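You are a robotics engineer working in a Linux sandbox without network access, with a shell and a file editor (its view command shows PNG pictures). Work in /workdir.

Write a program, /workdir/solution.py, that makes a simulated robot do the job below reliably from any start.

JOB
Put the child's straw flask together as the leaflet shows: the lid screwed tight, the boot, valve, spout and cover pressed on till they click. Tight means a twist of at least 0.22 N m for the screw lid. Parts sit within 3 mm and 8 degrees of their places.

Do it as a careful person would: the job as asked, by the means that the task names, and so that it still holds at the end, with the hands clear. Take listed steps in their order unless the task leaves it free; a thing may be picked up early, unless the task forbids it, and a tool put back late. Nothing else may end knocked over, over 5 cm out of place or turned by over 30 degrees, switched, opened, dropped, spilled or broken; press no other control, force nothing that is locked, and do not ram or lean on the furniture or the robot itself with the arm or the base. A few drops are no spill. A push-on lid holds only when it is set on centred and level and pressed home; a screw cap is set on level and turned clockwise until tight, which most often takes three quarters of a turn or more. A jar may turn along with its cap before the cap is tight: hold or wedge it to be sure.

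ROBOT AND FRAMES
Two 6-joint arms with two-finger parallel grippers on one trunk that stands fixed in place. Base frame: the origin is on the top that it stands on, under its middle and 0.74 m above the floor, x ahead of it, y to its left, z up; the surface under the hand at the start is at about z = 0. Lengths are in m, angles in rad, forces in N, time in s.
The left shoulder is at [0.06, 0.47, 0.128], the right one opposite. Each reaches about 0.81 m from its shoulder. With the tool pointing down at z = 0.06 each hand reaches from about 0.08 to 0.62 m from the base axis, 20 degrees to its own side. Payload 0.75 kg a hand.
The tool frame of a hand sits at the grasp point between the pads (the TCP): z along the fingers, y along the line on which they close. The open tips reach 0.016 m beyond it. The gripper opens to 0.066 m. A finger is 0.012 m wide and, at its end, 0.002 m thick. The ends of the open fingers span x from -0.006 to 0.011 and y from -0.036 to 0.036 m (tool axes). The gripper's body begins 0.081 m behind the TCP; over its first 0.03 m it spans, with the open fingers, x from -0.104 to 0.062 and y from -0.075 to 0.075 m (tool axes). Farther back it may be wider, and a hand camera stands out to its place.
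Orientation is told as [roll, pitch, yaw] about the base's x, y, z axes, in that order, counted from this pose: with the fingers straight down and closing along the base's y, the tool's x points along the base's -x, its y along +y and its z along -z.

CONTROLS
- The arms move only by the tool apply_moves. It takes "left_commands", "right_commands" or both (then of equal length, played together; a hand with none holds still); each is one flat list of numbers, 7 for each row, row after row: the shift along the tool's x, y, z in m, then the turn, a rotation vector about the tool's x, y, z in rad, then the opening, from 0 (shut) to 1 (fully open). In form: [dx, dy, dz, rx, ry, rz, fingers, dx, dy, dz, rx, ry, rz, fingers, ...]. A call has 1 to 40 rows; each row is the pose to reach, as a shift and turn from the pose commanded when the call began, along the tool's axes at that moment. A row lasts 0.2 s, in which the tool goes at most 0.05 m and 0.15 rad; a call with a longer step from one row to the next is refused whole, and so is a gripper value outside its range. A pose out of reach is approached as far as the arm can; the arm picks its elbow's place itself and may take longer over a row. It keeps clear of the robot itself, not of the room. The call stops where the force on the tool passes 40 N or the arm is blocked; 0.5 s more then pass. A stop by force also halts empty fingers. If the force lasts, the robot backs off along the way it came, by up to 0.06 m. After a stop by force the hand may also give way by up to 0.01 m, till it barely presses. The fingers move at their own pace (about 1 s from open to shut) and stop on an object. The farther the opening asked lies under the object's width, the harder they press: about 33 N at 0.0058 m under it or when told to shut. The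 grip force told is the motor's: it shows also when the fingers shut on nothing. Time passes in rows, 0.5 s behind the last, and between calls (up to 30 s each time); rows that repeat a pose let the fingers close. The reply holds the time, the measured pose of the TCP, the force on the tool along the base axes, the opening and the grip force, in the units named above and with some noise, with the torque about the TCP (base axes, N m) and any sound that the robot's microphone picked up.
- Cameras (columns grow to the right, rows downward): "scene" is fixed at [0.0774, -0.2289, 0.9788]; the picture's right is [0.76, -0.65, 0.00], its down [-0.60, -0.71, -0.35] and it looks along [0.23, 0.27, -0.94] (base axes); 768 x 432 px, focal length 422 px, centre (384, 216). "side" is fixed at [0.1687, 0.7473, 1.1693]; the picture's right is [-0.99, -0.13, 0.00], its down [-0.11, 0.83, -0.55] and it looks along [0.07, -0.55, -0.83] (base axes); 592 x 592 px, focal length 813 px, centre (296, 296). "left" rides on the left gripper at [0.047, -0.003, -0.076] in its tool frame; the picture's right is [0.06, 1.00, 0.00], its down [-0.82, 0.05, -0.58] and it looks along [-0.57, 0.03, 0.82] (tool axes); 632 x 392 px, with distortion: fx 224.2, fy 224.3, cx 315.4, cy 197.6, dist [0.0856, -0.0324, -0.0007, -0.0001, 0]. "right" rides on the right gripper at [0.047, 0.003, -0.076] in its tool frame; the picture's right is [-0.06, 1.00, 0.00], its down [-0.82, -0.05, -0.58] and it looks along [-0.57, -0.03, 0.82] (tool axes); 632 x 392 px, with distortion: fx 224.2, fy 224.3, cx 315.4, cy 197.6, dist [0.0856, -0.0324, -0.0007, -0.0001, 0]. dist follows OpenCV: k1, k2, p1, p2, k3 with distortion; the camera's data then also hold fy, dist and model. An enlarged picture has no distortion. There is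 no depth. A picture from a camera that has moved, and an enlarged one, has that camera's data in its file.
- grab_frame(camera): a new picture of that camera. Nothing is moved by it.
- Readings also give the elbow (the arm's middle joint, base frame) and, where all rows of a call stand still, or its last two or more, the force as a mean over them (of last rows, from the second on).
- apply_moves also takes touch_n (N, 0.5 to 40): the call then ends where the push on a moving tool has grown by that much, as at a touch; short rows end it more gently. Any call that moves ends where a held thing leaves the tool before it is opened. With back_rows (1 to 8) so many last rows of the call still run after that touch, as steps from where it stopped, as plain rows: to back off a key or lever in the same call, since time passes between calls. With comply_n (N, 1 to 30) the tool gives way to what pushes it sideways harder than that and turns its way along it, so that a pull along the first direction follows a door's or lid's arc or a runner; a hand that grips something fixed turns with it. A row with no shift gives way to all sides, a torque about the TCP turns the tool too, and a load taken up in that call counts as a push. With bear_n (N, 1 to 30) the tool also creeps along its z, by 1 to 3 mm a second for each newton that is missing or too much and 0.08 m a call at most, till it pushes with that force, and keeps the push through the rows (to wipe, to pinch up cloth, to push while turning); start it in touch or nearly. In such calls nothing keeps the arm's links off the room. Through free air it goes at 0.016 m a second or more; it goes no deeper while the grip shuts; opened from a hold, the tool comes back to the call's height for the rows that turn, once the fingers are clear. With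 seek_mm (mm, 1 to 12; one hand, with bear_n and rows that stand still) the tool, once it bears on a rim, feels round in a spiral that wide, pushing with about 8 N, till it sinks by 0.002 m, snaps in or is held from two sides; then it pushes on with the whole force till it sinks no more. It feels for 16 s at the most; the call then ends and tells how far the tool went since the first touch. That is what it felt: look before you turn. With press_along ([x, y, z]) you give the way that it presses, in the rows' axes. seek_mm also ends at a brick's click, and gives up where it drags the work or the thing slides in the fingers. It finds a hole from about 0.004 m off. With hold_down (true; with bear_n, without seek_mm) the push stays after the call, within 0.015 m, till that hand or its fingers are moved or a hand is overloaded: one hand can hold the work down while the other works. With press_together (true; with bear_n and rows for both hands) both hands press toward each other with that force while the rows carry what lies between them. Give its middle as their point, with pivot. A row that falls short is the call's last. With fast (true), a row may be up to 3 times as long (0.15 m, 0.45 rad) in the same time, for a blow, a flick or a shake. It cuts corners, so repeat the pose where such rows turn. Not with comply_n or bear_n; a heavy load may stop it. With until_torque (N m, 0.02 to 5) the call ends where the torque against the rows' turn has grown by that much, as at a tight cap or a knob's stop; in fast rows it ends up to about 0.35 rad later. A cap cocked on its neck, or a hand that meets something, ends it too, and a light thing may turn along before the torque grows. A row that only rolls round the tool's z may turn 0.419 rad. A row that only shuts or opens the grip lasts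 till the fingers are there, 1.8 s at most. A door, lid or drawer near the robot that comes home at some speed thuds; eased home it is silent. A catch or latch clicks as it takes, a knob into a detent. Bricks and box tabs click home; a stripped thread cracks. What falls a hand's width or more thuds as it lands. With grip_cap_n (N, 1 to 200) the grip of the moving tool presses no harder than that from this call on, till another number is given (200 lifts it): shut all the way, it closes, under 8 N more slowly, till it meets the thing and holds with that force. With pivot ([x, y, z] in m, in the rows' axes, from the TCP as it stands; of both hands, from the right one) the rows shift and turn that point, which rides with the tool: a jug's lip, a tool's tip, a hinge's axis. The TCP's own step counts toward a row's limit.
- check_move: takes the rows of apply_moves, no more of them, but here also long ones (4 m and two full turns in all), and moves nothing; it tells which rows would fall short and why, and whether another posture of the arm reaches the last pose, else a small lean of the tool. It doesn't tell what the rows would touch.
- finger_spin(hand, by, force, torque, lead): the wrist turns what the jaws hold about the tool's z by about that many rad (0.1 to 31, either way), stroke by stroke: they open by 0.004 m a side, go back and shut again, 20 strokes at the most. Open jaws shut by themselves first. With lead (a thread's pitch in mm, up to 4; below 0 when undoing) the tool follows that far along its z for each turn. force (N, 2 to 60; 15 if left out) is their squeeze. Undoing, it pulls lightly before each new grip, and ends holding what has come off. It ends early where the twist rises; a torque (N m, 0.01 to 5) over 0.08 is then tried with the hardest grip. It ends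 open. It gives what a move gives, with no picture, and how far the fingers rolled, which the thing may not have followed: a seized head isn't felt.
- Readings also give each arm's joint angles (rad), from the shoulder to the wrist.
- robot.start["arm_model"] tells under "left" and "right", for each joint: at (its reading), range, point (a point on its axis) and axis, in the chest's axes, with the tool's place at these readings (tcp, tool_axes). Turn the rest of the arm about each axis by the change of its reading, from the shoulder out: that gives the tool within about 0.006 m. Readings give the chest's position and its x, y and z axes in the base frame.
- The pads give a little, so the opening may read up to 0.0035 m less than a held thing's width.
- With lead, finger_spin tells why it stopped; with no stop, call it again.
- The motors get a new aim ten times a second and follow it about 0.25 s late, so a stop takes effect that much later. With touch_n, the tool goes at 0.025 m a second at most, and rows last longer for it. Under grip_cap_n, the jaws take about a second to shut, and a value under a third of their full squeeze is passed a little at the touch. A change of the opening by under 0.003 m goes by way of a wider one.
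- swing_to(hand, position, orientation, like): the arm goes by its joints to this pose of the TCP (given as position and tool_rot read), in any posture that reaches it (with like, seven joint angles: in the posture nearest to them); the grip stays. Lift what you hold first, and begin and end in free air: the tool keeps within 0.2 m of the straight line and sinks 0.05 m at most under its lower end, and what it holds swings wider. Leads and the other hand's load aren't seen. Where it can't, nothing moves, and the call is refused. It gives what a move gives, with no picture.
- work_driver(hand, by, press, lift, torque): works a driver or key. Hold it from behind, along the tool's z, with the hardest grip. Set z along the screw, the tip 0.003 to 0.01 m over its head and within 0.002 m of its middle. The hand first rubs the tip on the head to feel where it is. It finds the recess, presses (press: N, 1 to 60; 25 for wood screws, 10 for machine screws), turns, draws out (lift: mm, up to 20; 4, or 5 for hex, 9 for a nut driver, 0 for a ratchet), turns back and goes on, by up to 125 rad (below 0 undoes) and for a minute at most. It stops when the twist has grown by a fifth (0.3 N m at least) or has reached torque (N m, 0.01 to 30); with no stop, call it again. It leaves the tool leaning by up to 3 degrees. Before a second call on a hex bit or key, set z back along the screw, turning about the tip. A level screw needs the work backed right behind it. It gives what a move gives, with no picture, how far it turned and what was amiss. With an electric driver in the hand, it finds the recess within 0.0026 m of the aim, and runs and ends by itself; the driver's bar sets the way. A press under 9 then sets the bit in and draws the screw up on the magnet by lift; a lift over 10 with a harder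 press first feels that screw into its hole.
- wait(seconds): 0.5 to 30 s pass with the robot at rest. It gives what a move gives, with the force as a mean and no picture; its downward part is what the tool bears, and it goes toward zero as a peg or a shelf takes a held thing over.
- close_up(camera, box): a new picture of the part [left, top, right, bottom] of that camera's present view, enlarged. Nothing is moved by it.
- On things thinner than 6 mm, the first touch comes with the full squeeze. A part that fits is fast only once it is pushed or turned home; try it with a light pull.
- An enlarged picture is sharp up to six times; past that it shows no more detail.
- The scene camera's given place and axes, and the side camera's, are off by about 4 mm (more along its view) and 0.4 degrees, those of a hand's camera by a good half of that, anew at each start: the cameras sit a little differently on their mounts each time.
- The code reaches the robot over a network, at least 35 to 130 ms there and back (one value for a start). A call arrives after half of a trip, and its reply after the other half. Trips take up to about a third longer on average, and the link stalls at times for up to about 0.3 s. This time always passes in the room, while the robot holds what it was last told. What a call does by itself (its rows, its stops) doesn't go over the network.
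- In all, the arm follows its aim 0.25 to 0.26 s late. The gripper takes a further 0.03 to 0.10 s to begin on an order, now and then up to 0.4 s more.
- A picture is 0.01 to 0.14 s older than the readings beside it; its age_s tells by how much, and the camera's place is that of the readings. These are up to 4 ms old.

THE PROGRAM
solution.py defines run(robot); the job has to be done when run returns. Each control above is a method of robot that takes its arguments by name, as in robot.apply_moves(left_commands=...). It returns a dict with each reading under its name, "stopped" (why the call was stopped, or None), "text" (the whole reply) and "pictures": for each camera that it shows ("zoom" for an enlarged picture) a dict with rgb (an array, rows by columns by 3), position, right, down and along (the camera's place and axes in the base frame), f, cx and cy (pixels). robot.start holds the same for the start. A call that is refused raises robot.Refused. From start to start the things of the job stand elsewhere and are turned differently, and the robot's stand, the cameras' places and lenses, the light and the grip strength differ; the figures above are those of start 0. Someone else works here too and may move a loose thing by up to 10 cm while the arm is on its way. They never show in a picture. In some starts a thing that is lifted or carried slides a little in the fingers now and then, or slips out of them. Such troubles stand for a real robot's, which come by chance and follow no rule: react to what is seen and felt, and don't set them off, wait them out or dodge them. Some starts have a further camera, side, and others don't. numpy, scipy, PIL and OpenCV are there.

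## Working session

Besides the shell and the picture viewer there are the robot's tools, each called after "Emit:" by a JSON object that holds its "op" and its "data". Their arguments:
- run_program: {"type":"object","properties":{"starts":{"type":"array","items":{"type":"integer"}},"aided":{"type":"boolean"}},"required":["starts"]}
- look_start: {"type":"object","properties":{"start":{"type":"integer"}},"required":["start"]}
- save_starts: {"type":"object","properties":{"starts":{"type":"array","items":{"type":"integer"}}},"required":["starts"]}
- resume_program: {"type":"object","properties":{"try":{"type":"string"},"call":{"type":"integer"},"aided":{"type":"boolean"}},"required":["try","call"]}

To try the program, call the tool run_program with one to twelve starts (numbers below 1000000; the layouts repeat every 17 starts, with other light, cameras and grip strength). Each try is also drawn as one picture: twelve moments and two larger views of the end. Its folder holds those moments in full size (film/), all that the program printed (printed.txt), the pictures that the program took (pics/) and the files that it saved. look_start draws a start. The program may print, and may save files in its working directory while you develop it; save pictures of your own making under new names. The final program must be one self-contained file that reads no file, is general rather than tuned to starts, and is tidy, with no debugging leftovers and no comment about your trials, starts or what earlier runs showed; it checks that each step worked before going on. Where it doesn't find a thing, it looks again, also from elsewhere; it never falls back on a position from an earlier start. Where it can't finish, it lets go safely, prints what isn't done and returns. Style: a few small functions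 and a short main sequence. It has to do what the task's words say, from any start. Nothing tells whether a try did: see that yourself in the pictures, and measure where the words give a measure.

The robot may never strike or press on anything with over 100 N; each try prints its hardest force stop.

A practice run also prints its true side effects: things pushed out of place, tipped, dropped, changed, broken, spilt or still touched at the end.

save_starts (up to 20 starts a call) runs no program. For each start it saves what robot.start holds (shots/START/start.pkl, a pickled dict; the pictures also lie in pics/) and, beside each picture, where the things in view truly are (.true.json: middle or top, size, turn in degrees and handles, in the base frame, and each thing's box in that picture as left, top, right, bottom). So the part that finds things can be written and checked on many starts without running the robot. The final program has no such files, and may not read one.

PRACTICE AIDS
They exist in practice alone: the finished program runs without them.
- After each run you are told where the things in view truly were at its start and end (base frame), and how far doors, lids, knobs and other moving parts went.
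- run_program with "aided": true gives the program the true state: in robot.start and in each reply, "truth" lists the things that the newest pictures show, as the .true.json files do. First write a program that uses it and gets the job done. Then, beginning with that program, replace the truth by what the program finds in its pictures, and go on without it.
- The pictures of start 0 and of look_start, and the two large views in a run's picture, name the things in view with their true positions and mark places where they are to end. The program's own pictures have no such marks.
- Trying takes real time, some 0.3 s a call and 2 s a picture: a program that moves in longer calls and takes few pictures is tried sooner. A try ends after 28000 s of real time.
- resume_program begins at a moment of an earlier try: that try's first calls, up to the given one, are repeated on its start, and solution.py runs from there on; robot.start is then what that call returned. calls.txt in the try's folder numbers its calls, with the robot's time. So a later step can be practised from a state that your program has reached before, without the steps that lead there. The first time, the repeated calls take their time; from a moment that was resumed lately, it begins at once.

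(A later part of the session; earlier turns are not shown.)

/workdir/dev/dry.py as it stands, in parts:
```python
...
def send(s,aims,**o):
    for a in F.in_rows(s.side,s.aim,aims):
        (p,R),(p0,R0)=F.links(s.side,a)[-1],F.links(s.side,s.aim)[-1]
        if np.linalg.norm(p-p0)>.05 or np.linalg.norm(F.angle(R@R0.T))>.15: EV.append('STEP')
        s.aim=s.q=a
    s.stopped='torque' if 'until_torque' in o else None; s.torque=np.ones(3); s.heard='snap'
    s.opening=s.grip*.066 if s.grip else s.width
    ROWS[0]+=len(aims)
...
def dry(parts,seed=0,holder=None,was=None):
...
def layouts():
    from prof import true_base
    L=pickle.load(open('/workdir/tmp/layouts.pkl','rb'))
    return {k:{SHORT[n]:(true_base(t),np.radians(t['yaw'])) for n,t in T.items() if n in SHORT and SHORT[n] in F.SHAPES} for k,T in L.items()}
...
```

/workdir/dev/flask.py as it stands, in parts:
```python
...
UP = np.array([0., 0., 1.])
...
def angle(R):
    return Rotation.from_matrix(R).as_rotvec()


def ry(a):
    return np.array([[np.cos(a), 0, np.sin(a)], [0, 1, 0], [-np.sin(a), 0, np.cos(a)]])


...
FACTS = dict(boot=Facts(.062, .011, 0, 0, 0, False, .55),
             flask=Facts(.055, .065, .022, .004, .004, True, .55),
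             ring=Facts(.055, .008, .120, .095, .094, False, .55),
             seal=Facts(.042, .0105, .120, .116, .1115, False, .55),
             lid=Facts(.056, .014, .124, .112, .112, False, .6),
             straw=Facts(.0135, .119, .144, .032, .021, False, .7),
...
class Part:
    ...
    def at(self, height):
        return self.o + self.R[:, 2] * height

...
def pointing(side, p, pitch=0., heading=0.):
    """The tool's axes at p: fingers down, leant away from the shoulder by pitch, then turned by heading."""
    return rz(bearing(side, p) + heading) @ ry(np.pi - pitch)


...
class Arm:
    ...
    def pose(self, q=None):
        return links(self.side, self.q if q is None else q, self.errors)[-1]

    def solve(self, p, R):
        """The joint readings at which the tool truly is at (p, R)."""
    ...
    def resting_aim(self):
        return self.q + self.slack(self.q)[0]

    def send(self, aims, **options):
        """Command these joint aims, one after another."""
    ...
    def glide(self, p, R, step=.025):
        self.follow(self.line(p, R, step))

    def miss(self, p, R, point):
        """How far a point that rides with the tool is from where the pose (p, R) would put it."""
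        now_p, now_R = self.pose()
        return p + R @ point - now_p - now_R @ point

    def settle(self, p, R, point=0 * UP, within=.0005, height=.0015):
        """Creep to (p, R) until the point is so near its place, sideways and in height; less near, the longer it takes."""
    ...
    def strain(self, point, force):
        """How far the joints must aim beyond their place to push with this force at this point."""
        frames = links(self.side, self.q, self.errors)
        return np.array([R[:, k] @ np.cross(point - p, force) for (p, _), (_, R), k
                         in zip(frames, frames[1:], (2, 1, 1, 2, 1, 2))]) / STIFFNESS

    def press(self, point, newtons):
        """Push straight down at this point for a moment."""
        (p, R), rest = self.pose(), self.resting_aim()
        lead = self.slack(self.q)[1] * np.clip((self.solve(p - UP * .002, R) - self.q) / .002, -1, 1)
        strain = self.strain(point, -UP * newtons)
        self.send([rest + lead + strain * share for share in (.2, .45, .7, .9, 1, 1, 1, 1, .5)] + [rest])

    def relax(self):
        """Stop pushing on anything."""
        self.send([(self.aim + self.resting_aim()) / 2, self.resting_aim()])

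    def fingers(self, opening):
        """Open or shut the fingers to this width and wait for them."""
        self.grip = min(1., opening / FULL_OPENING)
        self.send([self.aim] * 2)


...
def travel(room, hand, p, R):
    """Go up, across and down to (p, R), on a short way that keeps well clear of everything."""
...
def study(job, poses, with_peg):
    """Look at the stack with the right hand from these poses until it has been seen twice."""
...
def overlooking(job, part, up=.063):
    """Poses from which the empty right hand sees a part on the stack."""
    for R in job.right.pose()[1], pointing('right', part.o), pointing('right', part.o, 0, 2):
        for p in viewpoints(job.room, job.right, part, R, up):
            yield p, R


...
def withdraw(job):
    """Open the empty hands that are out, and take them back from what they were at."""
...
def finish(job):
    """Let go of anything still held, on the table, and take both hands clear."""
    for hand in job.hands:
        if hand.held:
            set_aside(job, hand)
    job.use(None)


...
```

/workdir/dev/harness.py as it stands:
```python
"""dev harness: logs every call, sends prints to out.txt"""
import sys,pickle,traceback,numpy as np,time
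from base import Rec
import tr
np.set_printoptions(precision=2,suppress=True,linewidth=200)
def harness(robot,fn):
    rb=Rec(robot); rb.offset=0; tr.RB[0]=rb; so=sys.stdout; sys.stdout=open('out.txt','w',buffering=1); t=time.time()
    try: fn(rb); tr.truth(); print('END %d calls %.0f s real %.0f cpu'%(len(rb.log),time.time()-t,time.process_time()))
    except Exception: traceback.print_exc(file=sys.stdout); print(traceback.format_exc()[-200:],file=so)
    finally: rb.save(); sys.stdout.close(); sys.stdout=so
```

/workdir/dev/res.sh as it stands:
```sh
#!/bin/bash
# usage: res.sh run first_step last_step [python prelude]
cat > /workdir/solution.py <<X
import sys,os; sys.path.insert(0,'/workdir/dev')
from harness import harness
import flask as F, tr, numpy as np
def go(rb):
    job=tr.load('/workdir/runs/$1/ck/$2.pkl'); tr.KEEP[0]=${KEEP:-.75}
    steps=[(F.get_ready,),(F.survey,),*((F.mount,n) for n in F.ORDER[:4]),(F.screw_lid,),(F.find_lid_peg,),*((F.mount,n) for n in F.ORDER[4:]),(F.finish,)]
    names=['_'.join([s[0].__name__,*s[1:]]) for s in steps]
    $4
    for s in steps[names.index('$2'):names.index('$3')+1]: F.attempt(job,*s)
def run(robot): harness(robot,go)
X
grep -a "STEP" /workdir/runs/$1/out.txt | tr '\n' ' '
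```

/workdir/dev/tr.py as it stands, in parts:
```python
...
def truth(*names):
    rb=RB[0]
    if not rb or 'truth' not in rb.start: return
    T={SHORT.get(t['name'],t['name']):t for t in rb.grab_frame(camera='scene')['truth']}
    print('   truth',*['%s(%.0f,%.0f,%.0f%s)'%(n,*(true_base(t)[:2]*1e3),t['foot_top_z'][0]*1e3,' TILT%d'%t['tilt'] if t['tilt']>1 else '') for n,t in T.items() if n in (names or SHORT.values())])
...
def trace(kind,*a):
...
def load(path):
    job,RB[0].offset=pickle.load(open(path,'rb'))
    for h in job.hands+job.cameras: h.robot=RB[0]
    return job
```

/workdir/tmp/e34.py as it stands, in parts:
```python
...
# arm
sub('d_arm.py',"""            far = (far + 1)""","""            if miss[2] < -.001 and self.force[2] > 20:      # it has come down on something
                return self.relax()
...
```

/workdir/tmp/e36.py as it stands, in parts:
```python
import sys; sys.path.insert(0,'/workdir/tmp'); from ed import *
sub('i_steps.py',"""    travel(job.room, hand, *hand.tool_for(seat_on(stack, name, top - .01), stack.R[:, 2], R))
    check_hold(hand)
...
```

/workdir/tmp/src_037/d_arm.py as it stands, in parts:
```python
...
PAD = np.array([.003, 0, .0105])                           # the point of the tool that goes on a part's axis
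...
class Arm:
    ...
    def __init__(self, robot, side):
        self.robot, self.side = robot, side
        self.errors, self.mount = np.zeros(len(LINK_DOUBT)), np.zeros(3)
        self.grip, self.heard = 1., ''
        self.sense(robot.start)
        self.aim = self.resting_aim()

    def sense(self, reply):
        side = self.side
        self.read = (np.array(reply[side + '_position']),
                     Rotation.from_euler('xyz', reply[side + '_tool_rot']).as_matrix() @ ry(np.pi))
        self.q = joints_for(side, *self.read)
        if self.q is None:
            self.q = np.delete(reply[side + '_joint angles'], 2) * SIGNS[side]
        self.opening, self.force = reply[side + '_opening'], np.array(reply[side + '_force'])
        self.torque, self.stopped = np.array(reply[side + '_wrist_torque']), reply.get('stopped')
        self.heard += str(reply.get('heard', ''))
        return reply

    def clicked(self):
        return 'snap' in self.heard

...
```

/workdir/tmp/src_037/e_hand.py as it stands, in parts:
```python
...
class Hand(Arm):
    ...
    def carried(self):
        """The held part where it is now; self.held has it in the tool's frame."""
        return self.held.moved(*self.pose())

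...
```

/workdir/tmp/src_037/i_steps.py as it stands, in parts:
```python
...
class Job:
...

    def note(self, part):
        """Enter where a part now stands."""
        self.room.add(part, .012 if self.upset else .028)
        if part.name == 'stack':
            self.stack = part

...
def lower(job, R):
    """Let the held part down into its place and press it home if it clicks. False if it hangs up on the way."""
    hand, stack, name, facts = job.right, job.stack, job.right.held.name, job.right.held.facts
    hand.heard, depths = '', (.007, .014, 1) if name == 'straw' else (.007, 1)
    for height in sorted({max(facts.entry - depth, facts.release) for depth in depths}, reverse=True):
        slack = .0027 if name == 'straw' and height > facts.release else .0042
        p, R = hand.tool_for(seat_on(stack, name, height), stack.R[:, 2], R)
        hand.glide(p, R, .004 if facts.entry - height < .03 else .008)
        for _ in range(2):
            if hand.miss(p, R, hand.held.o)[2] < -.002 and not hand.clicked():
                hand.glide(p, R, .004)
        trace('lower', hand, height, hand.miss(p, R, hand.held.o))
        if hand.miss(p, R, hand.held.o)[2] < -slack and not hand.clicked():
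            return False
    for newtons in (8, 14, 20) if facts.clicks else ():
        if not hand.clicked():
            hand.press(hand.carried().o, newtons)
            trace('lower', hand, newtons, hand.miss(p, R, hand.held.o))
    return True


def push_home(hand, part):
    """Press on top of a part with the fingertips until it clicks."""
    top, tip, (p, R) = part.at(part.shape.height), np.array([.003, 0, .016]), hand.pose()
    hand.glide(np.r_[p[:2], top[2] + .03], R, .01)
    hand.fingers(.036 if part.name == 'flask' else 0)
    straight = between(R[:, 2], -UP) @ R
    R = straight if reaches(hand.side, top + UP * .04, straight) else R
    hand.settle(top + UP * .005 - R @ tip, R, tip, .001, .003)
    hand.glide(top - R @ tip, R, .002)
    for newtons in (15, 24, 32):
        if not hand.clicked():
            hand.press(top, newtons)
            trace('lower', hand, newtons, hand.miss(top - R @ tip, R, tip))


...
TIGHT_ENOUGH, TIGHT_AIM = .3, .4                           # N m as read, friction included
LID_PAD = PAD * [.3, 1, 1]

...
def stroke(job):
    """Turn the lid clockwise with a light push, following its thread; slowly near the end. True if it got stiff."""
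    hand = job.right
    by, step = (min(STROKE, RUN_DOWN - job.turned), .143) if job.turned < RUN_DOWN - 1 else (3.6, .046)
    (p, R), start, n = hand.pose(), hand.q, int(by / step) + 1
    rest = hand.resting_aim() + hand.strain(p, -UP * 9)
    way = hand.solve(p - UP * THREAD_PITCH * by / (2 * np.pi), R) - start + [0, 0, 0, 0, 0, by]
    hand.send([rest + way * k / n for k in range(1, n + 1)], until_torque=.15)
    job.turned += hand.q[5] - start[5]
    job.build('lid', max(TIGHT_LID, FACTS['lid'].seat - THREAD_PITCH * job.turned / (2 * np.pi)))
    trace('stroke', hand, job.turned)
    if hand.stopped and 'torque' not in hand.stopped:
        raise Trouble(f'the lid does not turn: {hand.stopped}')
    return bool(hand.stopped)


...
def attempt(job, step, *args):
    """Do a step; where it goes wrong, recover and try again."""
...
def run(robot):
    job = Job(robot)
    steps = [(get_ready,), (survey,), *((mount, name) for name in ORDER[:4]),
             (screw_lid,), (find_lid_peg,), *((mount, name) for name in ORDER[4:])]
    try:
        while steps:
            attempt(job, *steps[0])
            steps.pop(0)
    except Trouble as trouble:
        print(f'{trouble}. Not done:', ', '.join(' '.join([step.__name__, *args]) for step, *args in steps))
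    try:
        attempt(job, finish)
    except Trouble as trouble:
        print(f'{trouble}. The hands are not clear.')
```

```bash
cd /workdir; cat dev/base.py | head -40; cat > tmp/h1.py <<'E'
import pickle,glob,sys,re
for d in sorted(glob.glob('/workdir/runs/%s*'%sys.argv[1])):
    L=pickle.load(open(d+'/log.pkl','rb'))
    steps=[(int(m[2]),m[1]) for m in re.finditer(r'== STEP (.*) c(\d+)',open(d+'/out.txt').read())]
    out=[]
    for i,e in enumerate(L):
        r=e[-1] if isinstance(e,(tuple,list)) else e
        h=r.get('heard') if isinstance(r,dict) else None
        if h: out.append('%s@%d(%s)'%(h,i,([n for c,n in steps if c<=i] or ['?'])[-1].replace('mount ','')))
    print(d[-3:],*out)
E
python3 tmp/h1.py 037
```

```text
import numpy as np, pickle, time
from scipy.spatial.transform import Rotation as Rot
R0=np.diag([-1.,1,-1])
def rpy2R(r): return Rot.from_euler('xyz',r).as_matrix()@R0
def R2rpy(R): return Rot.from_matrix(R@R0).as_euler('xyz')
class Rec:
    """Logs every call and reply."""
    def __init__(s,robot):
        s.r=robot; s.log=[('start',{},s.slim(robot.start))]; s.last=robot.start; s.start=robot.start; s.Refused=robot.Refused
    def slim(s,r):
        d=dict(r); d['pictures']={c:{k:v for k,v in p.items() if k!='rgb'} for c,p in r.get('pictures',{}).items()}; return d
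    def __getattr__(s,n):
        def f(**k):
            r=getattr(s.r,n)(**k); s.log.append((n,k,s.slim(r)))
            if 'left_position' in r: s.last=r
            return r
        return f
    def save(s): pickle.dump(s.log,open('log.pkl','wb'))
def pose(r,h): return np.array(r[h+'_position']),rpy2R(r[h+'_tool_rot'])
def rz(a): c,s=np.cos(a),np.sin(a); return np.array([[c,-s,0],[s,c,0],[0,0,1.]])
def ry(a): c,s=np.cos(a),np.sin(a); return np.array([[c,0,s],[0,1.,0],[-s,0,c]])
SG={'left':np.array([-1,1,1,-1,1,-1.]),'right':np.ones(6)}
SH={'left':np.array([.06,.47,.128]),'right':np.array([.06,-.47,.128])}
L1,A1,L2,L3=np.hypot(.3,.06),np.arctan2(.06,.3),0.3,0.1997
def fk(h,q):
    B=rz(q[0]); el=SH[h]+B@ry(q[1]+A1)[:,2]*L1; F=B@ry(q[1]+q[2]); w=el+F[:,2]*L2
    R=F@rz(q[3])@ry(q[4])@rz(q[5]); return w+R[:,2]*L3,R
def wrap(a): return (a+np.pi)%(2*np.pi)-np.pi
def ik(h,p,R):
    w=p-R[:,2]*L3-SH[h]; q1=np.arctan2(w[1],w[0]); r=np.hypot(w[0],w[1]); D=np.hypot(r,w[2])
    c=(D*D-L1*L1-L2*L2)/(2*L1*L2)
    if abs(c)>1: return None
    b=np.arccos(c); a=np.arctan2(r,w[2])-np.arctan2(L2*np.sin(b),L1+L2*np.cos(b))
    M=(rz(q1)@ry(a+b)).T@R
    return np.array([q1,a-A1,b+A1,np.arctan2(M[1,2],M[0,2]),np.arccos(np.clip(M[2,2],-1,1)),np.arctan2(M[2,1],-M[2,0])])
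def joints(r,h): return np.delete(np.array(r[h+'_joint angles']),2)*SG[h]
def tool(az,pitch=0.,spin=0.): return rz(az)@ry(np.pi-pitch)@rz(spin)
def azim(h,p): return np.arctan2(p[1]-SH[h][1],p[0]-SH[h][0])
class Arm:
    def __init__(s,rb,h): s.rb=rb; s.h=h; s.p,s.R=pose(rb.last,h); s.g=1.
144 snap@61(flask) pop@188(screw_lid) snap@190(screw_lid) snap@282(valve) snap@306(spout) snap@333(cover)
145 snap@67(flask) snap@281(valve) snap@307(spout) snap@331(cover)
146 snap@72(flask) snap@307(valve) snap@329(spout) snap@351(cover)
147 snap@54(flask) snap@281(valve) snap@306(spout) snap@328(cover)
148 snap@69(flask) snap@272(valve) snap@296(spout) snap@323(cover)
149 snap@60(flask) snap@284(valve) snap@312(spout) snap@335(cover)
150 snap@84(flask) pop@210(screw_lid) snap@221(screw_lid) snap@309(valve) snap@338(spout) snap@361(cover)
151 snap@71(flask) snap@284(valve) snap@315(spout) snap@337(cover)
152 snap@74(flask) snap@321(valve) snap@343(spout) snap@373(cover)
153 snap@41(flask) snap@329(valve) pop@356(spout) snap@357(spout) snap@379(cover)
154 snap@76(flask) snap@310(valve) snap@334(spout) snap@358(cover)
155 snap@87(flask) snap@295(valve) snap@322(spout) snap@348(cover)
```

```bash
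cd /workdir; for r in 028 029 031 032; do python3 tmp/h1.py $r | grep pop; done; cat tmp/l1.py; python3 - <<'E'
import pickle,numpy as np
for s,cs in ((144,range(183,192)),(150,(207,208,209,210,211,212,213,219,220,221,222)),(153,range(353,360))):
    L=pickle.load(open('/workdir/runs/037_start%d/log.pkl'%s,'rb')); print(s)
    for i in cs:
        n,k,r=L[i]
        if 'left_position' not in r: print(' ',i,n); continue
        key=[x for x in k if 'commands' in x]
        print(' ',i,n,key and (key[0][0],len(k[key[0]])//7,k[key[0]][-1]),r.get('heard'),'L',r['left_position'],r['left_force'],r['left_opening'],'R',r['right_position'],r['right_force'],r['right_opening'])
        if r.get('heard')=='pop': print('    ',[l for l in r['text'].split('\n') if 'pop' in l])
E
```

```text
101 snap@122(flask) pop@266(screw_lid) snap@274(screw_lid) snap@380(valve) snap@407(spout) snap@433(cover)
108 snap@73(flask) pop@182(screw_lid) snap@192(screw_lid) snap@290(valve) snap@316(spout) snap@338(cover)
110 snap@62(flask) pop@333(lid)
t11 snap@61(flask) pop@174(screw_lid) snap@181(screw_lid) snap@283(valve) snap@307(spout) snap@329(cover)
rt4 snap@58(flask) pop@188(screw_lid) snap@195(screw_lid) snap@287(valve) snap@311(spout) snap@335(cover)
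125 snap@80(flask) pop@220(screw_lid) snap@227(screw_lid) thud@283(straw) snap@373(valve) snap@397(spout) snap@421(cover)
126 snap@62(flask) pop@191(lid) snap@227(screw_lid) snap@323(valve) thud@340(spout) snap@375(spout) snap@403(cover)
127 snap@114(flask) snap@331(valve) snap@359(spout) thud@373(cover) pop@406(cover)
129 snap@57(flask) pop@196(screw_lid) snap@204(screw_lid) snap@293(valve) snap@363(spout) snap@405(cover)
130 snap@65(flask) snap@331(valve) snap@355(spout) snap, pop@393(cover)
121 snap@83(flask) pop@175(lid) snap@198(screw_lid) snap@289(valve) snap@312(spout) snap@338(cover)
133 snap@70(flask) pop@182(screw_lid) snap@190(screw_lid) snap@331(valve) snap@355(spout) snap@378(cover)
135 snap@79(flask) snap@298(valve) snap, pop@324(spout) snap@349(cover)
import pickle,sys
L=pickle.load(open(sys.argv[1]+'/log.pkl','rb'))
for i in map(int,sys.argv[2:]):
    n,k,r=L[i]; print(i,n,{a:(b if not isinstance(b,list) else len(b)//7) for a,b in k.items()}); print('   ',r['text'][:700].replace('\n',' | '))
144
  183 apply_moves ('l', 1, 1.0) None L [0.1684, -0.0487, 0.0649] [-1.5, 0.0, 1.7] 0.0659 R [0.2032, -0.0751, 0.1359] [0.1, -1.6, 2.4] 0.054
  184 close_up
  185 apply_moves ('l', 3, 1.0) None L [0.1763, -0.0749, 0.0697] [-1.5, 4.2, 1.7] 0.0659 R [0.2032, -0.075, 0.1359] [0.1, -1.1, 2.6] 0.054
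  186 apply_moves ('l', 1, 1.0) None L [0.1762, -0.0755, 0.0645] [-1.6, 4.0, 2.8] 0.0659 R [0.2032, -0.075, 0.1359] [0.1, -0.7, 3.5] 0.054
  187 apply_moves ('l', 2, 0.0) None L [0.1754, -0.0757, 0.0633] [-2.4, 4.4, 2.2] 0.0544 R [0.2032, -0.0749, 0.1359] [0.0, -1.0, 3.6] 0.054
  188 apply_moves ('r', 40, 0.0) pop L [0.173, -0.0781, 0.063] [-0.9, -1.7, -1.1] 0.0544 R [0.2022, -0.0779, 0.1329] [2.3, 6.4, 7.4] 0.054
     ['heard: pop']
  189 apply_moves ('r', 2, 0.0) None L [0.173, -0.0781, 0.063] [-0.2, -2.6, 2.0] 0.0544 R [0.2022, -0.078, 0.1329] [2.6, 3.9, 3.4] 0.054
  190 apply_moves ('r', 2, 1.0) snap L [0.1733, -0.078, 0.0632] [-0.5, -0.5, 2.9] 0.0544 R [0.2025, -0.0782, 0.1328] [2.0, 3.5, -0.3] 0.0659
  191 apply_moves ('r', 40, 1.0) None L [0.1743, -0.0777, 0.0632] [-0.8, -0.7, 0.9] 0.0544 R [0.2036, -0.0771, 0.1399] [0.2, -1.2, -0.3] 0.0659
150
  207 close_up
  208 apply_moves ('l', 3, 1.0) None L [0.2095, -0.105, 0.0697] [-0.9, 5.3, 1.9] 0.066 R [0.1929, -0.1162, 0.1344] [0.2, -0.4, 4.7] 0.0549
  209 apply_moves ('l', 2, 0.0) None L [0.2081, -0.1059, 0.0696] [-2.7, 8.9, 2.6] 0.0546 R [0.1931, -0.1163, 0.1344] [-0.6, -2.5, 5.7] 0.0549
  210 apply_moves ('r', 40, 0.0) pop L [0.2071, -0.1079, 0.0692] [-0.3, 0.5, 2.1] 0.0542 R [0.1931, -0.1191, 0.1311] [1.5, 0.2, 4.7] 0.0549
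     ['heard: pop']
  211 apply_moves ('r', 1, 0.0) None L [0.2071, -0.1079, 0.0692] [-0.5, 0.7, 2.4] 0.0542 R [0.1927, -0.1191, 0.1311] [-0.2, 0.6, 4.5] 0.0549
  212 apply_moves ('r', 2, 0.0) None L [0.2071, -0.108, 0.0692] [-0.4, -0.4, 2.6] 0.0542 R [0.1928, -0.1192, 0.1311] [0.2, 3.8, 1.7] 0.0549
  213 apply_moves ('r', 2, 1.0) None L [0.2073, -0.108, 0.0693] [-0.4, 1.0, 1.9] 0.0542 R [0.1943, -0.1197, 0.1309] [-0.2, 2.5, 0.0] 0.066
  219 apply_moves ('r', 1, 1.0) None L [0.2079, -0.1079, 0.0693] [0.6, 0.3, 1.6] 0.0542 R [0.1927, -0.1168, 0.1315] [-1.5, -0.9, -0.6] 0.066
  220 apply_moves ('r', 2, 0.0) None L [0.2079, -0.1079, 0.0693] [-0.2, 1.5, 3.0] 0.0542 R [0.1938, -0.1173, 0.1315] [-0.6, -1.4, 0.3] 0.0542
  221 apply_moves ('r', 40, 0.0) snap L [0.2072, -0.1087, 0.0694] [-0.1, -2.8, 0.6] 0.0542 R [0.1933, -0.1179, 0.129] [1.8, 5.5, 3.6] 0.0542
  222 apply_moves ('r', 1, 0.0) None L [0.2072, -0.1087, 0.0693] [-0.4, -3.0, 0.7] 0.0542 R [0.1932, -0.118, 0.1288] [1.7, 5.0, 4.4] 0.0542
153
  353 apply_moves ('r', 3, 0.0) None L [0.2773, 0.4667, 0.324] [0.5, -0.2, -0.5] 0.0246 R [0.2018, -0.1417, 0.1711] [0.8, -0.6, 8.7] 0.0198
  354 apply_moves ('r', 1, 0.0) None L [0.2773, 0.4667, 0.324] [1.5, -0.2, 0.6] 0.0246 R [0.2018, -0.1419, 0.1708] [0.9, -0.1, 11.9] 0.0198
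  355 apply_moves ('r', 1, 0.0) None L [0.2773, 0.4667, 0.324] [0.6, -0.2, 0.7] 0.0246 R [0.202, -0.1422, 0.1698] [0.3, -0.6, 12.7] 0.0198
  356 apply_moves ('r', 3, 0.0) pop L [0.2772, 0.4667, 0.324] [-0.6, 0.6, -0.5] 0.0246 R [0.2011, -0.1429, 0.1602] [-1.1, -1.5, 13.8] 0.0196
     ['heard: pop']
  357 apply_moves ('r', 10, 0.0) snap L [0.2772, 0.4667, 0.3241] [1.0, -0.1, -0.4] 0.0246 R [0.201, -0.1433, 0.1584] [-1.9, -1.3, 1.2] 0.0193
  358 apply_moves ('r', 2, 0.0) None L [0.2772, 0.4667, 0.3241] [-0.5, -0.1, -0.1] 0.0246 R [0.2011, -0.1432, 0.1585] [-0.7, -0.2, 1.6] 0.0193
  359 apply_moves ('r', 2, 0.5) None L [0.2772, 0.4667, 0.3241] [1.1, -0.3, -0.5] 0.0246 R [0.2013, -0.1429, 0.1586] [1.2, 0.6, 1.3] 0.0334
```

```bash
cd /workdir; python3 - <<'E'
import pickle,numpy as np,glob,collections
C=collections.Counter()
for f in glob.glob('/workdir/runs/*/log.pkl'):
    try: L=pickle.load(open(f,'rb'))
    except Exception: continue
    for n,k,r in L:
        if r.get('heard'): C[str(r['heard'])]+=1
print(C)
for run,cs in (('031_start130',range(389,399)),('032_start135',range(320,327)),('032_start135',range(346,352)),('031_start126',range(188,194)),('032_start121',range(172,178))):
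    L=pickle.load(open('/workdir/runs/%s/log.pkl'%run,'rb')); print(run)
    for i in cs:
        n,k,r=L[i]
        if 'left_position' not in r: print(' ',i,n); continue
        key=[x for x in k if 'commands' in x]
        print(' ',i,key and (key[0][0],len(k[key[0]])//7,round(k[key[0]][-1],2)),r.get('heard'),r['right_position'],r['right_force'],r['right_wrist_torque'],r['right_opening'])
E
grep -B12 -A3 "c356" runs/037_start153/out.txt | cut -c1-150; grep -A8 "c39[0-3]" runs/031_start130/out.txt | tail -12 | cut -c1-220
```

```text
Counter({'snap': 229, 'pop': 14, 'thud': 10, 'snap, pop': 2})
031_start130
  389 close_up
  390 ('r', 4, 0.0) None [0.1543, -0.1986, 0.1937] [0.7, 0.9, 1.8] [-0.14, 0.08, 0.0] 0.0548
  391 ('r', 4, 0.0) None [0.1543, -0.1989, 0.1803] [-0.6, -0.1, 1.6] [-0.12, 0.11, 0.03] 0.0548
  392 ('r', 3, 0.0) None [0.1547, -0.1988, 0.1686] [1.1, 0.2, 3.2] [-0.14, 0.04, 0.05] 0.0548
  393 ('r', 10, 0.0) snap, pop [0.1561, -0.2, 0.1677] [-1.0, -0.9, -3.2] [0.06, -0.1, -0.01] 0.0548
  394 ('r', 2, 0.0) None [0.1563, -0.2002, 0.1677] [0.1, 1.6, -0.9] [0.04, 0.1, 0.0] 0.0548
  395 ('r', 2, 1.0) None [0.1566, -0.2003, 0.1676] [0.3, -0.5, -0.9] [0.04, -0.01, -0.02] 0.0661
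  396 grab_frame
  397 ('r', 28, 1.0) None [0.2866, -0.4598, 0.317] [-0.1, 0.4, -2.8] [0.03, -0.16, 0.02] 0.0661
  398 grab_frame
032_start135
  320 ('r', 1, 0.0) None [0.1829, -0.1785, 0.1792] [-0.5, -0.8, 1.8] [-0.15, -0.02, -0.06] 0.0196
  321 ('r', 3, 0.0) None [0.1828, -0.177, 0.1708] [-0.2, 1.1, 2.6] [-0.14, 0.0, -0.03] 0.0196
  322 ('r', 1, 0.0) None [0.1825, -0.1784, 0.1678] [-0.2, 1.1, 1.3] [-0.11, 0.06, -0.07] 0.0196
  323 ('r', 2, 0.0) None [0.182, -0.1768, 0.1622] [0.0, 0.9, 3.4] [-0.17, -0.02, -0.05] 0.0196
  324 ('r', 10, 0.0) snap, pop [0.181, -0.1767, 0.1616] [-0.2, -1.9, -1.5] [0.17, 0.21, -0.02] 0.0196
  325 ('r', 2, 0.0) None [0.1811, -0.1765, 0.162] [-0.9, -1.5, -0.9] [0.04, 0.11, 0.02] 0.0196
  326 ('r', 2, 0.5) None [0.1811, -0.1764, 0.1625] [0.1, -1.9, -1.6] [0.12, 0.02, 0.04] 0.0338
032_start135
  346 ('r', 3, 0.0) None [0.1876, -0.1838, 0.1829] [0.4, 0.5, 2.8] [-0.15, 0.07, -0.02] 0.0546
  347 ('r', 1, 0.0) None [0.187, -0.1841, 0.1796] [0.2, 1.1, 2.5] [-0.18, 0.04, 0.01] 0.0546
  348 ('r', 3, 0.0) None [0.188, -0.1842, 0.1692] [0.0, 1.2, 2.3] [-0.15, 0.09, -0.02] 0.0546
  349 ('r', 10, 0.0) snap [0.188, -0.1845, 0.1679] [-0.9, -1.2, -2.7] [0.2, -0.01, 0.0] 0.0546
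  350 ('r', 2, 0.0) None [0.1882, -0.1845, 0.1681] [-1.3, -1.7, -2.1] [-0.06, 0.03, 0.0] 0.0546
  351 ('r', 2, 1.0) None [0.1883, -0.1844, 0.1682] [-0.4, -0.3, -1.3] [-0.04, 0.02, -0.01] 0.066
031_start126
  188 ('r', 7, 0.0) None [0.2395, -0.0856, 0.1729] [3.8, 6.9, 1.0] [-0.15, 0.04, 0.01] 0.0549
  189 close_up
  190 ('r', 8, 1.0) None [0.178, -0.0777, 0.1672] [0.6, 1.3, 2.8] [-0.12, 0.06, 0.0] 0.066
  191 ('r', 2, 0.0) pop [0.1794, -0.0786, 0.1661] [0.4, 0.0, 5.9] [-0.07, -0.02, 0.01] 0.0
  192 grab_frame
  193 ('r', 2, 0.0) None [0.1793, -0.0786, 0.1661] [1.4, -0.1, 4.6] [-0.1, 0.0, 0.01] 0.0
032_start121
  172 close_up
  173 ('r', 2, 0.0) None [0.2053, -0.2017, 0.15] [0.9, 0.2, 1.8] [-0.15, 0.05, -0.03] 0.0548
  174 ('r', 1, 0.0) None [0.2065, -0.2028, 0.1501] [-0.6, -1.1, -2.2] [0.05, -0.02, -0.04] 0.0548
  175 ('r', 3, 0.0) pop [0.207, -0.201, 0.1453] [0.0, 0.9, 14.7] [-0.04, 0.33, 0.05] 0.0551
  176 ('r', 2, 0.0) None [0.2058, -0.204, 0.1375] [0.5, 0.6, 2.5] [-0.09, 0.13, -0.03] 0.0551
  177 ('r', 1, 0.0) None [0.2061, -0.2026, 0.1359] [0.2, -0.1, 3.6] [-0.03, 0.04, 0.01] 0.0551
== STEP mount spout c332 t=603
 look#87 c334 r spout 0.99 [0.5,1.6,0.6,1.5,0.8] s19 chi 0.4
 look#88 c336 r spout 0.99 [-0.1,-0.6,0.2,0.9,0.6] s5 chi 1.8
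  settle x5 last [-0.8,0.0,1.6]
 SHUT c341 right spout [235.0,94.0,0.0] pitch 0.30 q6 0.1 F[0.6, 3.0, 0.8] T[-0.12, 0.01, 0.04] open 19.8 grip 33 snap 
 hold#89 c343 r spout 0.99 [1.1,-1.1,0.1,-1.2,2.8] s12
 look#90 c344 r stack 0.77 [0.9,-0.2,-0.4,4.9,-3.6] s14 chi 1.0
 look#91 c346 r stack 0.78 [-1.0,0.3,0.1,1.9,0.3] s5 chi 2.4
 hold#92 c348 r spout 0.98 [0.5,0.1,-0.3,-0.1,-0.8] s12
 look#93 c349 r stack 0.74 [-0.5,1.0,0.3,9.8,1.8] s4 chi 4.3
  settle x4 last [-0.7,0.4,1.5]
 lower c355 0.146 [-0.5,-0.7,-2.5] F[0.3, -0.6, 12.7] T[0.08, -0.06, -0.01] open 19.8 grip 33  
 lower c356 0.138 [0.4,0.1,-0.9] F[-1.1, -1.5, 13.8] T[-0.22, 0.08, 0.0] open 19.6 grip 32 pop 
 lower c357 8 [0.5,0.6,0.9] F[-1.9, -1.3, 1.2] T[0.03, 0.03, 0.0] open 19.3 grip 33 popsnap 
   truth flask(200,-146,4) spout(200,-146,138)
== STEP mount cover c360 t=643
 lower c391 0.143 [0.3,0.0,0.5] F[-0.6, -0.1, 1.6] T[-0.12, 0.11, 0.03] open 54.8 grip 33  
 lower c392 0.131 [-0.1,0.0,0.2] F[1.1, 0.2, 3.2] T[-0.14, 0.04, 0.05] open 54.8 grip 33  
 lower c393 8 [-1.9,1.5,1.1] F[-1.0, -0.9, -3.2] T[0.06, -0.1, -0.01] open 54.8 grip 33 snap, pop 
   truth flask(157,-204,4) cover(157,-204,130)
== STEP finish c396 t=703
   truth boot(157,-203,0) ring(156,-203,94) seal(156,-204,112) straw(156,-204,21) flask(157,-204,4) lid(157,-204,106) valve(140,-207,137) spout(157,-204,137) cover(157,-204,130)
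END 399 calls 1199 s real 90 cpu
```

```bash
cd /workdir; python3 - <<'E'
import pickle,numpy as np,glob,collections
C=collections.Counter()
for f in glob.glob('/workdir/runs/*/log.pkl'):
    try: L=pickle.load(open(f,'rb'))
    except Exception: continue
    for n,k,r in L:
        if r.get('heard') or 'heard' in r.get('text',''): C[n]+=1
print(C)
L=pickle.load(open('/workdir/runs/037_start153/log.pkl','rb'))
for n,k,r in L:
    if n in('close_up',): print(r.keys(),r['text'][:300]); break
E
cat > solution.py <<'X'
import sys,os; sys.path.insert(0,'/workdir/dev')
from harness import harness
import flask as F, tr, numpy as np
from flask import *
def go(rb):
    job=tr.load('/workdir/runs/031_start130/ck/finish.pkl'); hand=job.right; hand.heard=''
    F.withdraw(job); hand.grip=1.
    F.study(job,F.overlooking(job,job.stack,.04),False)
    part=job.stack; R=pointing('right',part.o)
    top,tip=part.at(part.shape.height),np.array([.003,0,.016])
    travel(job.room,hand,top+UP*.03-R@tip,R); hand.fingers(0)
    hand.settle(top+UP*.005-R@tip,R,tip,.001,.003); hand.glide(top-R@tip,R,.002)
    print('touch',hand.heard,hand.force)
    for n in (3,5,8,8,12,15,15,24,24,32,8,8):
        hand.heard=''; hand.press(top,n); print(n,hand.heard,(hand.miss(top-R@tip,R,tip)*1e3).round(1),hand.force)
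    F.withdraw(job)
def run(robot): harness(robot,go)
X
```

```text
Counter({'apply_moves': 255})
dict_keys(['stopped', 'text', '6.00 times; it has an f, cx and cy of its own', 'truth', 'pictures']) 6.00 times; it has an f, cx and cy of its own
```

Emit:
{"op": "resume_program", "data": {"try": "runs/031_start130", "call": 395, "aided": true}}

```text
start 130: the program ran to its end; ended at 758 s after 27 calls; force stops 1, the hardest at 40 N; side effects: none; picture: runs/038_start130/film.png
truly, at the start (base frame, m): rubber flask boot middle [0.239, 0.099, 0.011], turned -175.0 degrees; carrying ring middle [0.247, -0.068, 0.005], turned -178.0 degrees; mouth seal middle [0.201, 0.327, 0.006], turned -52.0 degrees; drinking straw middle [0.275, -0.345, 0.07], turned 71.0 degrees; small steel flask middle [0.13, 0.008, 0.058], turned 17.0 degrees; screw lid middle [0.351, -0.177, 0.019], turned -164.0 degrees; air valve middle [0.434, -0.358, 0.006], turned 131.0 degrees; drinking spout middle [0.197, 0.003, 0.017], turned 123.0 degrees; spout cover middle [0.349, -0.019, 0.023], turned -29.0 degrees; straw flask leaflet middle [0.54, -0.063, 0.133], turned -86.0 degrees; photo frame middle [0.583, 0.411, 0.104], turned -78.0 degrees; straw holder middle [0.275, -0.345, 0.018], turned -103.0 degrees; round vase middle [0.56, -0.43, 0.095], turned -70.0 degrees
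truly, at the end (base frame, m): rubber flask boot middle [0.156, -0.204, 0.011], turned 161.0 degrees; carrying ring middle [0.142, -0.213, 0.099], turned -145.0 degrees; mouth seal middle [0.156, -0.203, 0.118], turned -41.0 degrees; drinking straw middle [0.156, -0.203, 0.086], turned 97.0 degrees; small steel flask middle [0.156, -0.203, 0.062], turned 13.0 degrees; screw lid middle [0.156, -0.203, 0.125], turned -170.0 degrees; air valve middle [0.139, -0.206, 0.143], turned -6.0 degrees; drinking spout middle [0.156, -0.203, 0.153], turned 76.0 degrees; spout cover middle [0.156, -0.203, 0.153], turned 72.0 degrees; straw holder middle [0.275, -0.345, 0.018], turned -103.0 degrees; photo frame middle [0.583, 0.411, 0.104], turned -78.0 degrees; straw flask leaflet middle [0.54, -0.063, 0.133], turned -86.0 degrees
```

```bash
cd /workdir; cut -c1-200 runs/038_start130/out.txt; tail -5 runs/031_start130/calls.txt | cut -c1-200
```

```text
 look#1 c401 r stack 0.83 [-4.1,-0.7,-1.3,4.5,25.3] s14 chi 21.7
 look#2 c403 r stack 0.86 [3.2,0.3,0.6,0.9,-14.1] s4 chi 48.5
 chi 1.9
touch  [0.5 0.9 6.1]
3  [ 0.7  0.3 -0.3] [1.  1.5 2.6]
5  [ 0.8  0.5 -0.4] [-1.1 -1.5 -2.3]
8  [ 1.   1.3 -0.3] [-1.2 -2.4 -1.7]
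8  [ 1.   2.3 -0.4] [-1.  -0.2 -0.7]
12  [ 1.7  3.1 -0.4] [ 0.2 -1.   0.6]
15  [ 1.5  4.1 -0.4] [-0.6 -2.8 -1.6]
15  [ 2.3  5.  -0.4] [-1.5 -0.9  1.2]
24  [ 2.8  6.  -0.3] [-0.5 -1.   0.6]
24  [ 3.4  7.3 -0.4] [-1.  -1.1  0.4]
32  [ 1.8  9.7 -1. ] [-0.3 -0.8 -0.4]
8  [ 1.6 10.5 -0.6] [ 0.  -2.9  4. ]
8  [ 1.2 11.7 -0.3] [ 0.9 -1.4  3. ]
   truth boot(156,-204,0) ring(156,-203,94) seal(156,-203,112) straw(156,-203,21) flask(156,-203,4) lid(156,-203,106) valve(139,-206,137) spout(156,-203,137) cover(156,-203,130)
END 28 calls 109 s real 4 cpu
394 701.5 s apply_moves
395 702.8 s apply_moves
396 702.9 s grab_frame
397 709.2 s apply_moves
398 709.4 s grab_frame
```

```bash
cd /workdir; cat > solution.py <<'X'
import sys,os; sys.path.insert(0,'/workdir/dev')
from harness import harness
import flask as F, tr, numpy as np
from flask import *
def go(rb):
    job=tr.load('/workdir/runs/031_start130/ck/finish.pkl'); hand=job.right; hand.heard=''
    hand.fingers(0); p,R=hand.pose(); hand.glide(p+UP*.04,R,.005); print(hand.heard,hand.force); tr.truth()
    hand.glide(p+UP*.04,ry(.5)@R); print(hand.heard,hand.force); tr.truth()
def run(robot): harness(robot,go)
X
```

```text
(no output)
```

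Emit:
{"op": "resume_program", "data": {"try": "runs/031_start130", "call": 395, "aided": true}}

```text
start 130: the program ran to its end; ended at 709 s after 6 calls; force stops 0; side effects: kid cover is still touched; picture: runs/039_start130/film.png
truly, at the start (base frame, m): rubber flask boot middle [0.239, 0.099, 0.011], turned -175.0 degrees; carrying ring middle [0.247, -0.068, 0.005], turned -178.0 degrees; mouth seal middle [0.201, 0.327, 0.006], turned -52.0 degrees; drinking straw middle [0.275, -0.345, 0.07], turned 71.0 degrees; small steel flask middle [0.13, 0.008, 0.058], turned 17.0 degrees; screw lid middle [0.351, -0.177, 0.019], turned -164.0 degrees; air valve middle [0.434, -0.358, 0.006], turned 131.0 degrees; drinking spout middle [0.197, 0.003, 0.017], turned 123.0 degrees; spout cover middle [0.349, -0.019, 0.023], turned -29.0 degrees; straw flask leaflet middle [0.54, -0.063, 0.133], turned -86.0 degrees; photo frame middle [0.583, 0.411, 0.104], turned -78.0 degrees; straw holder middle [0.275, -0.345, 0.018], turned -103.0 degrees; round vase middle [0.56, -0.43, 0.095], turned -70.0 degrees
truly, at the end (base frame, m): rubber flask boot middle [0.156, -0.204, 0.011], turned 161.0 degrees; carrying ring middle [0.116, -0.216, 0.154], turned -141.0 degrees; small steel flask middle [0.109, -0.207, 0.116], turned 15.0 degrees; screw lid middle [0.139, -0.206, 0.171], turned -168.0 degrees; spout cover middle [0.152, -0.206, 0.196], turned 75.0 degrees; straw holder middle [0.275, -0.345, 0.018], turned -103.0 degrees; photo frame middle [0.583, 0.411, 0.104], turned -78.0 degrees; straw flask leaflet middle [0.54, -0.063, 0.133], turned -86.0 degrees
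```

```bash
cd /workdir; cut -c1-260 runs/039_start130/out.txt
```

```text
 [ 1.2 -0.4 -5.8]
   truth boot(156,-204,0) ring(156,-204,131) flask(157,-205,41) lid(157,-204,143) cover(157,-204,167)
 [-3.5 -1.8 -4.8]
   truth boot(156,-204,0) ring(129,-205,125 TILT28) flask(109,-207,49 TILT28) lid(139,-206,139 TILT28) cover(152,-206,159 TILT28)
   truth boot(156,-204,0) ring(129,-205,125 TILT28) flask(109,-207,49 TILT28) lid(139,-206,139 TILT28) cover(152,-206,159 TILT28)
END 7 calls 26 s real 0 cpu
```

```bash
cd /workdir; cat > solution.py <<'X'
import sys,os; sys.path.insert(0,'/workdir/dev')
from harness import harness
import flask as F, tr, numpy as np
from flask import *
def go(rb):
    job=tr.load('/workdir/runs/031_start130/ck/finish.pkl'); hand=job.right; hand.heard=''
    hand.fingers(0); p,R=hand.pose(); foot=p-UP*.167
    def say(*a):
        print(*a,'heard',repr(hand.heard),'dp',((hand.pose()[0]-p)*1e3).round(1),'tilt',np.degrees(angle(hand.pose()[1]@R.T)).round(1),hand.force); h=hand.heard; hand.heard=''; return h
    def reseat(hs):
        for h in hs:
            hand.glide(p+UP*h,R,.002); say('up',h); tr.truth('boot','flask')
            hand.glide(p,R,.002); a=say('down')
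            if 'snap' not in a: hand.press(foot,8); a=say('press')
            if 'snap' in a: return
    reseat((.001,.002,.004,.006,.009,.013))
    for n in (5,8,12,16):
      for t in (.01,.02,.035):
        hand.settle(p,R,0*UP,.001,.002); rest=hand.resting_aim()+hand.strain(foot,-UP*n); Rt=ry(t); way=hand.solve(foot+Rt@(p-foot),Rt@R)-hand.q
        hand.send([rest]*2+[rest+way*k/4 for k in (1,2,3,4,4)]); a=say('N',n,'t',t)
        hand.send([rest+way*k/4 for k in (3,2,1,0,0)]); a+=say('   back'); hand.relax()
        if 'pop' in a: break
      if 'pop' in a: break
    if 'snap' not in a:
        hand.press(foot,8); a=say('press')
    if 'snap' not in a: reseat((.001,.002,.004,.006,.009,.013))
def run(robot): harness(robot,go)
X
```

```text
(no output)
```

Emit:
{"op": "resume_program", "data": {"try": "runs/031_start130", "call": 395, "aided": true}}

```text
start 130: the program ran to its end; ended at 727 s after 20 calls; force stops 0; side effects: kid cover is still touched; picture: runs/040_start130/film.png
truly, at the start (base frame, m): rubber flask boot middle [0.239, 0.099, 0.011], turned -175.0 degrees; carrying ring middle [0.247, -0.068, 0.005], turned -178.0 degrees; mouth seal middle [0.201, 0.327, 0.006], turned -52.0 degrees; drinking straw middle [0.275, -0.345, 0.07], turned 71.0 degrees; small steel flask middle [0.13, 0.008, 0.058], turned 17.0 degrees; screw lid middle [0.351, -0.177, 0.019], turned -164.0 degrees; air valve middle [0.434, -0.358, 0.006], turned 131.0 degrees; drinking spout middle [0.197, 0.003, 0.017], turned 123.0 degrees; spout cover middle [0.349, -0.019, 0.023], turned -29.0 degrees; straw flask leaflet middle [0.54, -0.063, 0.133], turned -86.0 degrees; photo frame middle [0.583, 0.411, 0.104], turned -78.0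 degrees; straw holder middle [0.275, -0.345, 0.018], turned -103.0 degrees; round vase middle [0.56, -0.43, 0.095], turned -70.0 degrees
truly, at the end (base frame, m): rubber flask boot middle [0.154, -0.204, 0.012], turned 162.0 degrees; carrying ring middle [0.143, -0.214, 0.101], turned -144.0 degrees; small steel flask middle [0.156, -0.204, 0.063], turned 14.0 degrees; screw lid middle [0.159, -0.205, 0.126], turned -170.0 degrees; spout cover middle [0.16, -0.205, 0.154], turned 72.0 degrees; straw holder middle [0.275, -0.345, 0.018], turned -103.0 degrees; photo frame middle [0.583, 0.411, 0.104], turned -78.0 degrees; straw flask leaflet middle [0.54, -0.063, 0.133], turned -86.0 degrees
```

```bash
cd /workdir; cut -c1-200 runs/040_start130/out.txt | grep -v settle
```

```text
up 0.001 heard '' dp [-0.1 -0.2  0.1] tilt [-0. -0. -0.] [-0.9 -0.6 -5.1]
   truth boot(157,-203,0) flask(156,-204,4)
down heard '' dp [-0.2 -0.2  0.3] tilt [-0. -0. -0.] [-0.3 -1.7 -3.3]
press heard '' dp [ 1.2 -0.9  0.2] tilt [ 0.1 -0.4  0.3] [-0.5 -0.4  0.2]
up 0.002 heard '' dp [-0.1 -0.3  1.2] tilt [ 0.1  0.  -0.1] [-1.6 -4.4 -2.9]
   truth boot(156,-203,0) flask(156,-203,5)
down heard '' dp [0.1 0.1 0.7] tilt [ 0.1  0.  -0.1] [-1.6 -2.   0.8]
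press heard 'snap' dp [ 1.2 -0.7  0.5] tilt [ 0.  -0.3 -0.1] [-0.7 -0.2 -0.3]
N 5 t 0.01 heard '' dp [ 1.8 -1.4  0. ] tilt [-0.2 -0.3  0.5] [-2.4  0.4  4.7]
   back heard '' dp [ 2.2 -1.6  0. ] tilt [-0.2 -0.6  0.5] [-1.3  3.2  7.2]
N 5 t 0.02 heard 'pop' dp [ 4.1 -2.6  0.1] tilt [ 0.  -0.2  0.6] [-3.6 -1.9  3.2]
   back heard 'snap' dp [ 2.8 -1.8  0.3] tilt [-0.3 -0.7  0.1] [0.9 2.7 9.4]
   truth boot(154,-204,0 TILT2) ring(157,-204,94 TILT2) flask(156,-204,4 TILT2) lid(159,-205,106 TILT2) cover(160,-205,130 TILT2)
END 21 calls 87 s real 1 cpu
```

```bash
cd /workdir; cat > tmp/e38.py <<'E'
import sys; sys.path.insert(0,'/workdir/tmp'); from ed import *
sub('d_arm.py',"self.grip, self.heard = 1., ''","self.grip, self.heard, self.catches = 1., '', 0")
sub('d_arm.py',"""        self.heard += str(reply.get('heard', ''))
""","""        sounds = str(reply.get('heard', ''))
        self.heard += sounds
        self.catches += sounds.count('snap') - sounds.count('pop')
""")
sub('i_steps.py',"    def note(self, part):",'''    def loose(self, *more):
        """Whether, going by the snaps and pops heard, a click is missing in the stack with these parts more."""
        return sum(hand.catches for hand in self.hands) < sum(FACTS[name].clicks for name in (*self.heights, *more))

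    def note(self, part):''')
cut('i_steps.py',"    for newtons in (8, 14, 20) if facts.clicks else ():","def push_home",'''    if facts.clicks:
        fasten(job, p, R)
    return True


def fasten(job, p, R):
    """Press the held part, in its place at (p, R), until it clicks.

    Under a press the flask may pop out of its boot, and it clicks back only after a little lift; a wide part can give it that.
    """
    hand, name = job.right, job.right.held.name
    can_lift = name in ('flask', 'cover')
    for newtons in (8, 14, 20) + (20, 20, 20) * can_lift:
        if hand.clicked() and not job.loose(name):
            return
        if hand.clicked() and can_lift:
            hand.glide(p + UP * .006, R, .003)
            hand.glide(p, R, .003)
            newtons /= 2
        hand.press(hand.carried().o, newtons)
        trace('lower', hand, newtons, hand.miss(p, R, hand.held.o))


''')
sub('i_steps.py',"hand.strain(p, -UP * 9)","hand.strain(p, -UP * SCREW_PUSH)")
sub('i_steps.py',"LID_PAD = PAD","SCREW_PUSH = 3                                             # N; more can pry the boot off\nLID_PAD = PAD")
sub('i_steps.py',"""    try:
        attempt(job, finish)""","""    if job.loose():
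        print('A part that popped off was not heard to click back on.')
    try:
        attempt(job, finish)""")
E
python3 tmp/e38.py; python3 dev/build.py; python3 - <<'E'
s=open('/workdir/dev/tr.py').read()
s=s.replace("    for h in job.hands+job.cameras: h.robot=RB[0]\n","    for h in job.hands+job.cameras: h.robot=RB[0]\n    if not hasattr(job.right,'catches'): job.left.catches=0; job.right.catches=sum(n in job.heights for n in ('flask','valve','spout','cover'))\n")
open('/workdir/dev/tr.py','w').write(s)
s=open('/workdir/dev/dry.py').read()
s=s.replace("s.heard='snap'","s.heard='snap'; s.catches=9")
open('/workdir/dev/dry.py','w').write(s)
E
dev/res.sh 037_start144 screw_lid screw_lid;  echo; grep STEP runs/037_start150/out.txt | tr '\n' ' '
```

```text
== STEP get_ready c1 t=0 == STEP survey c6 t=7 == STEP mount flask c17 t=7 == STEP mount ring c64 t=92 == STEP mount seal c116 t=219 == STEP mount lid c141 t=268 == STEP screw_lid c167 t=315 == STEP find_lid_peg c221 t=462 == STEP mount straw c226 t=471 == STEP mount valve c257 t=530 == STEP mount spout c285 t=576 == STEP mount cover c309 t=622 == STEP finish c336 t=668 
== STEP get_ready c1 t=0 == STEP survey c6 t=7 == STEP mount flask c17 t=7 == STEP mount ring c87 t=130 == STEP mount seal c134 t=232 == STEP mount lid c161 t=282 == STEP screw_lid c189 t=326 == STEP find_lid_peg c250 t=472 == STEP mount straw c255 t=480 == STEP mount valve c286 t=531 == STEP mount spout c312 t=575 == STEP mount cover c341 t=622 == STEP finish c364 t=663 
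```

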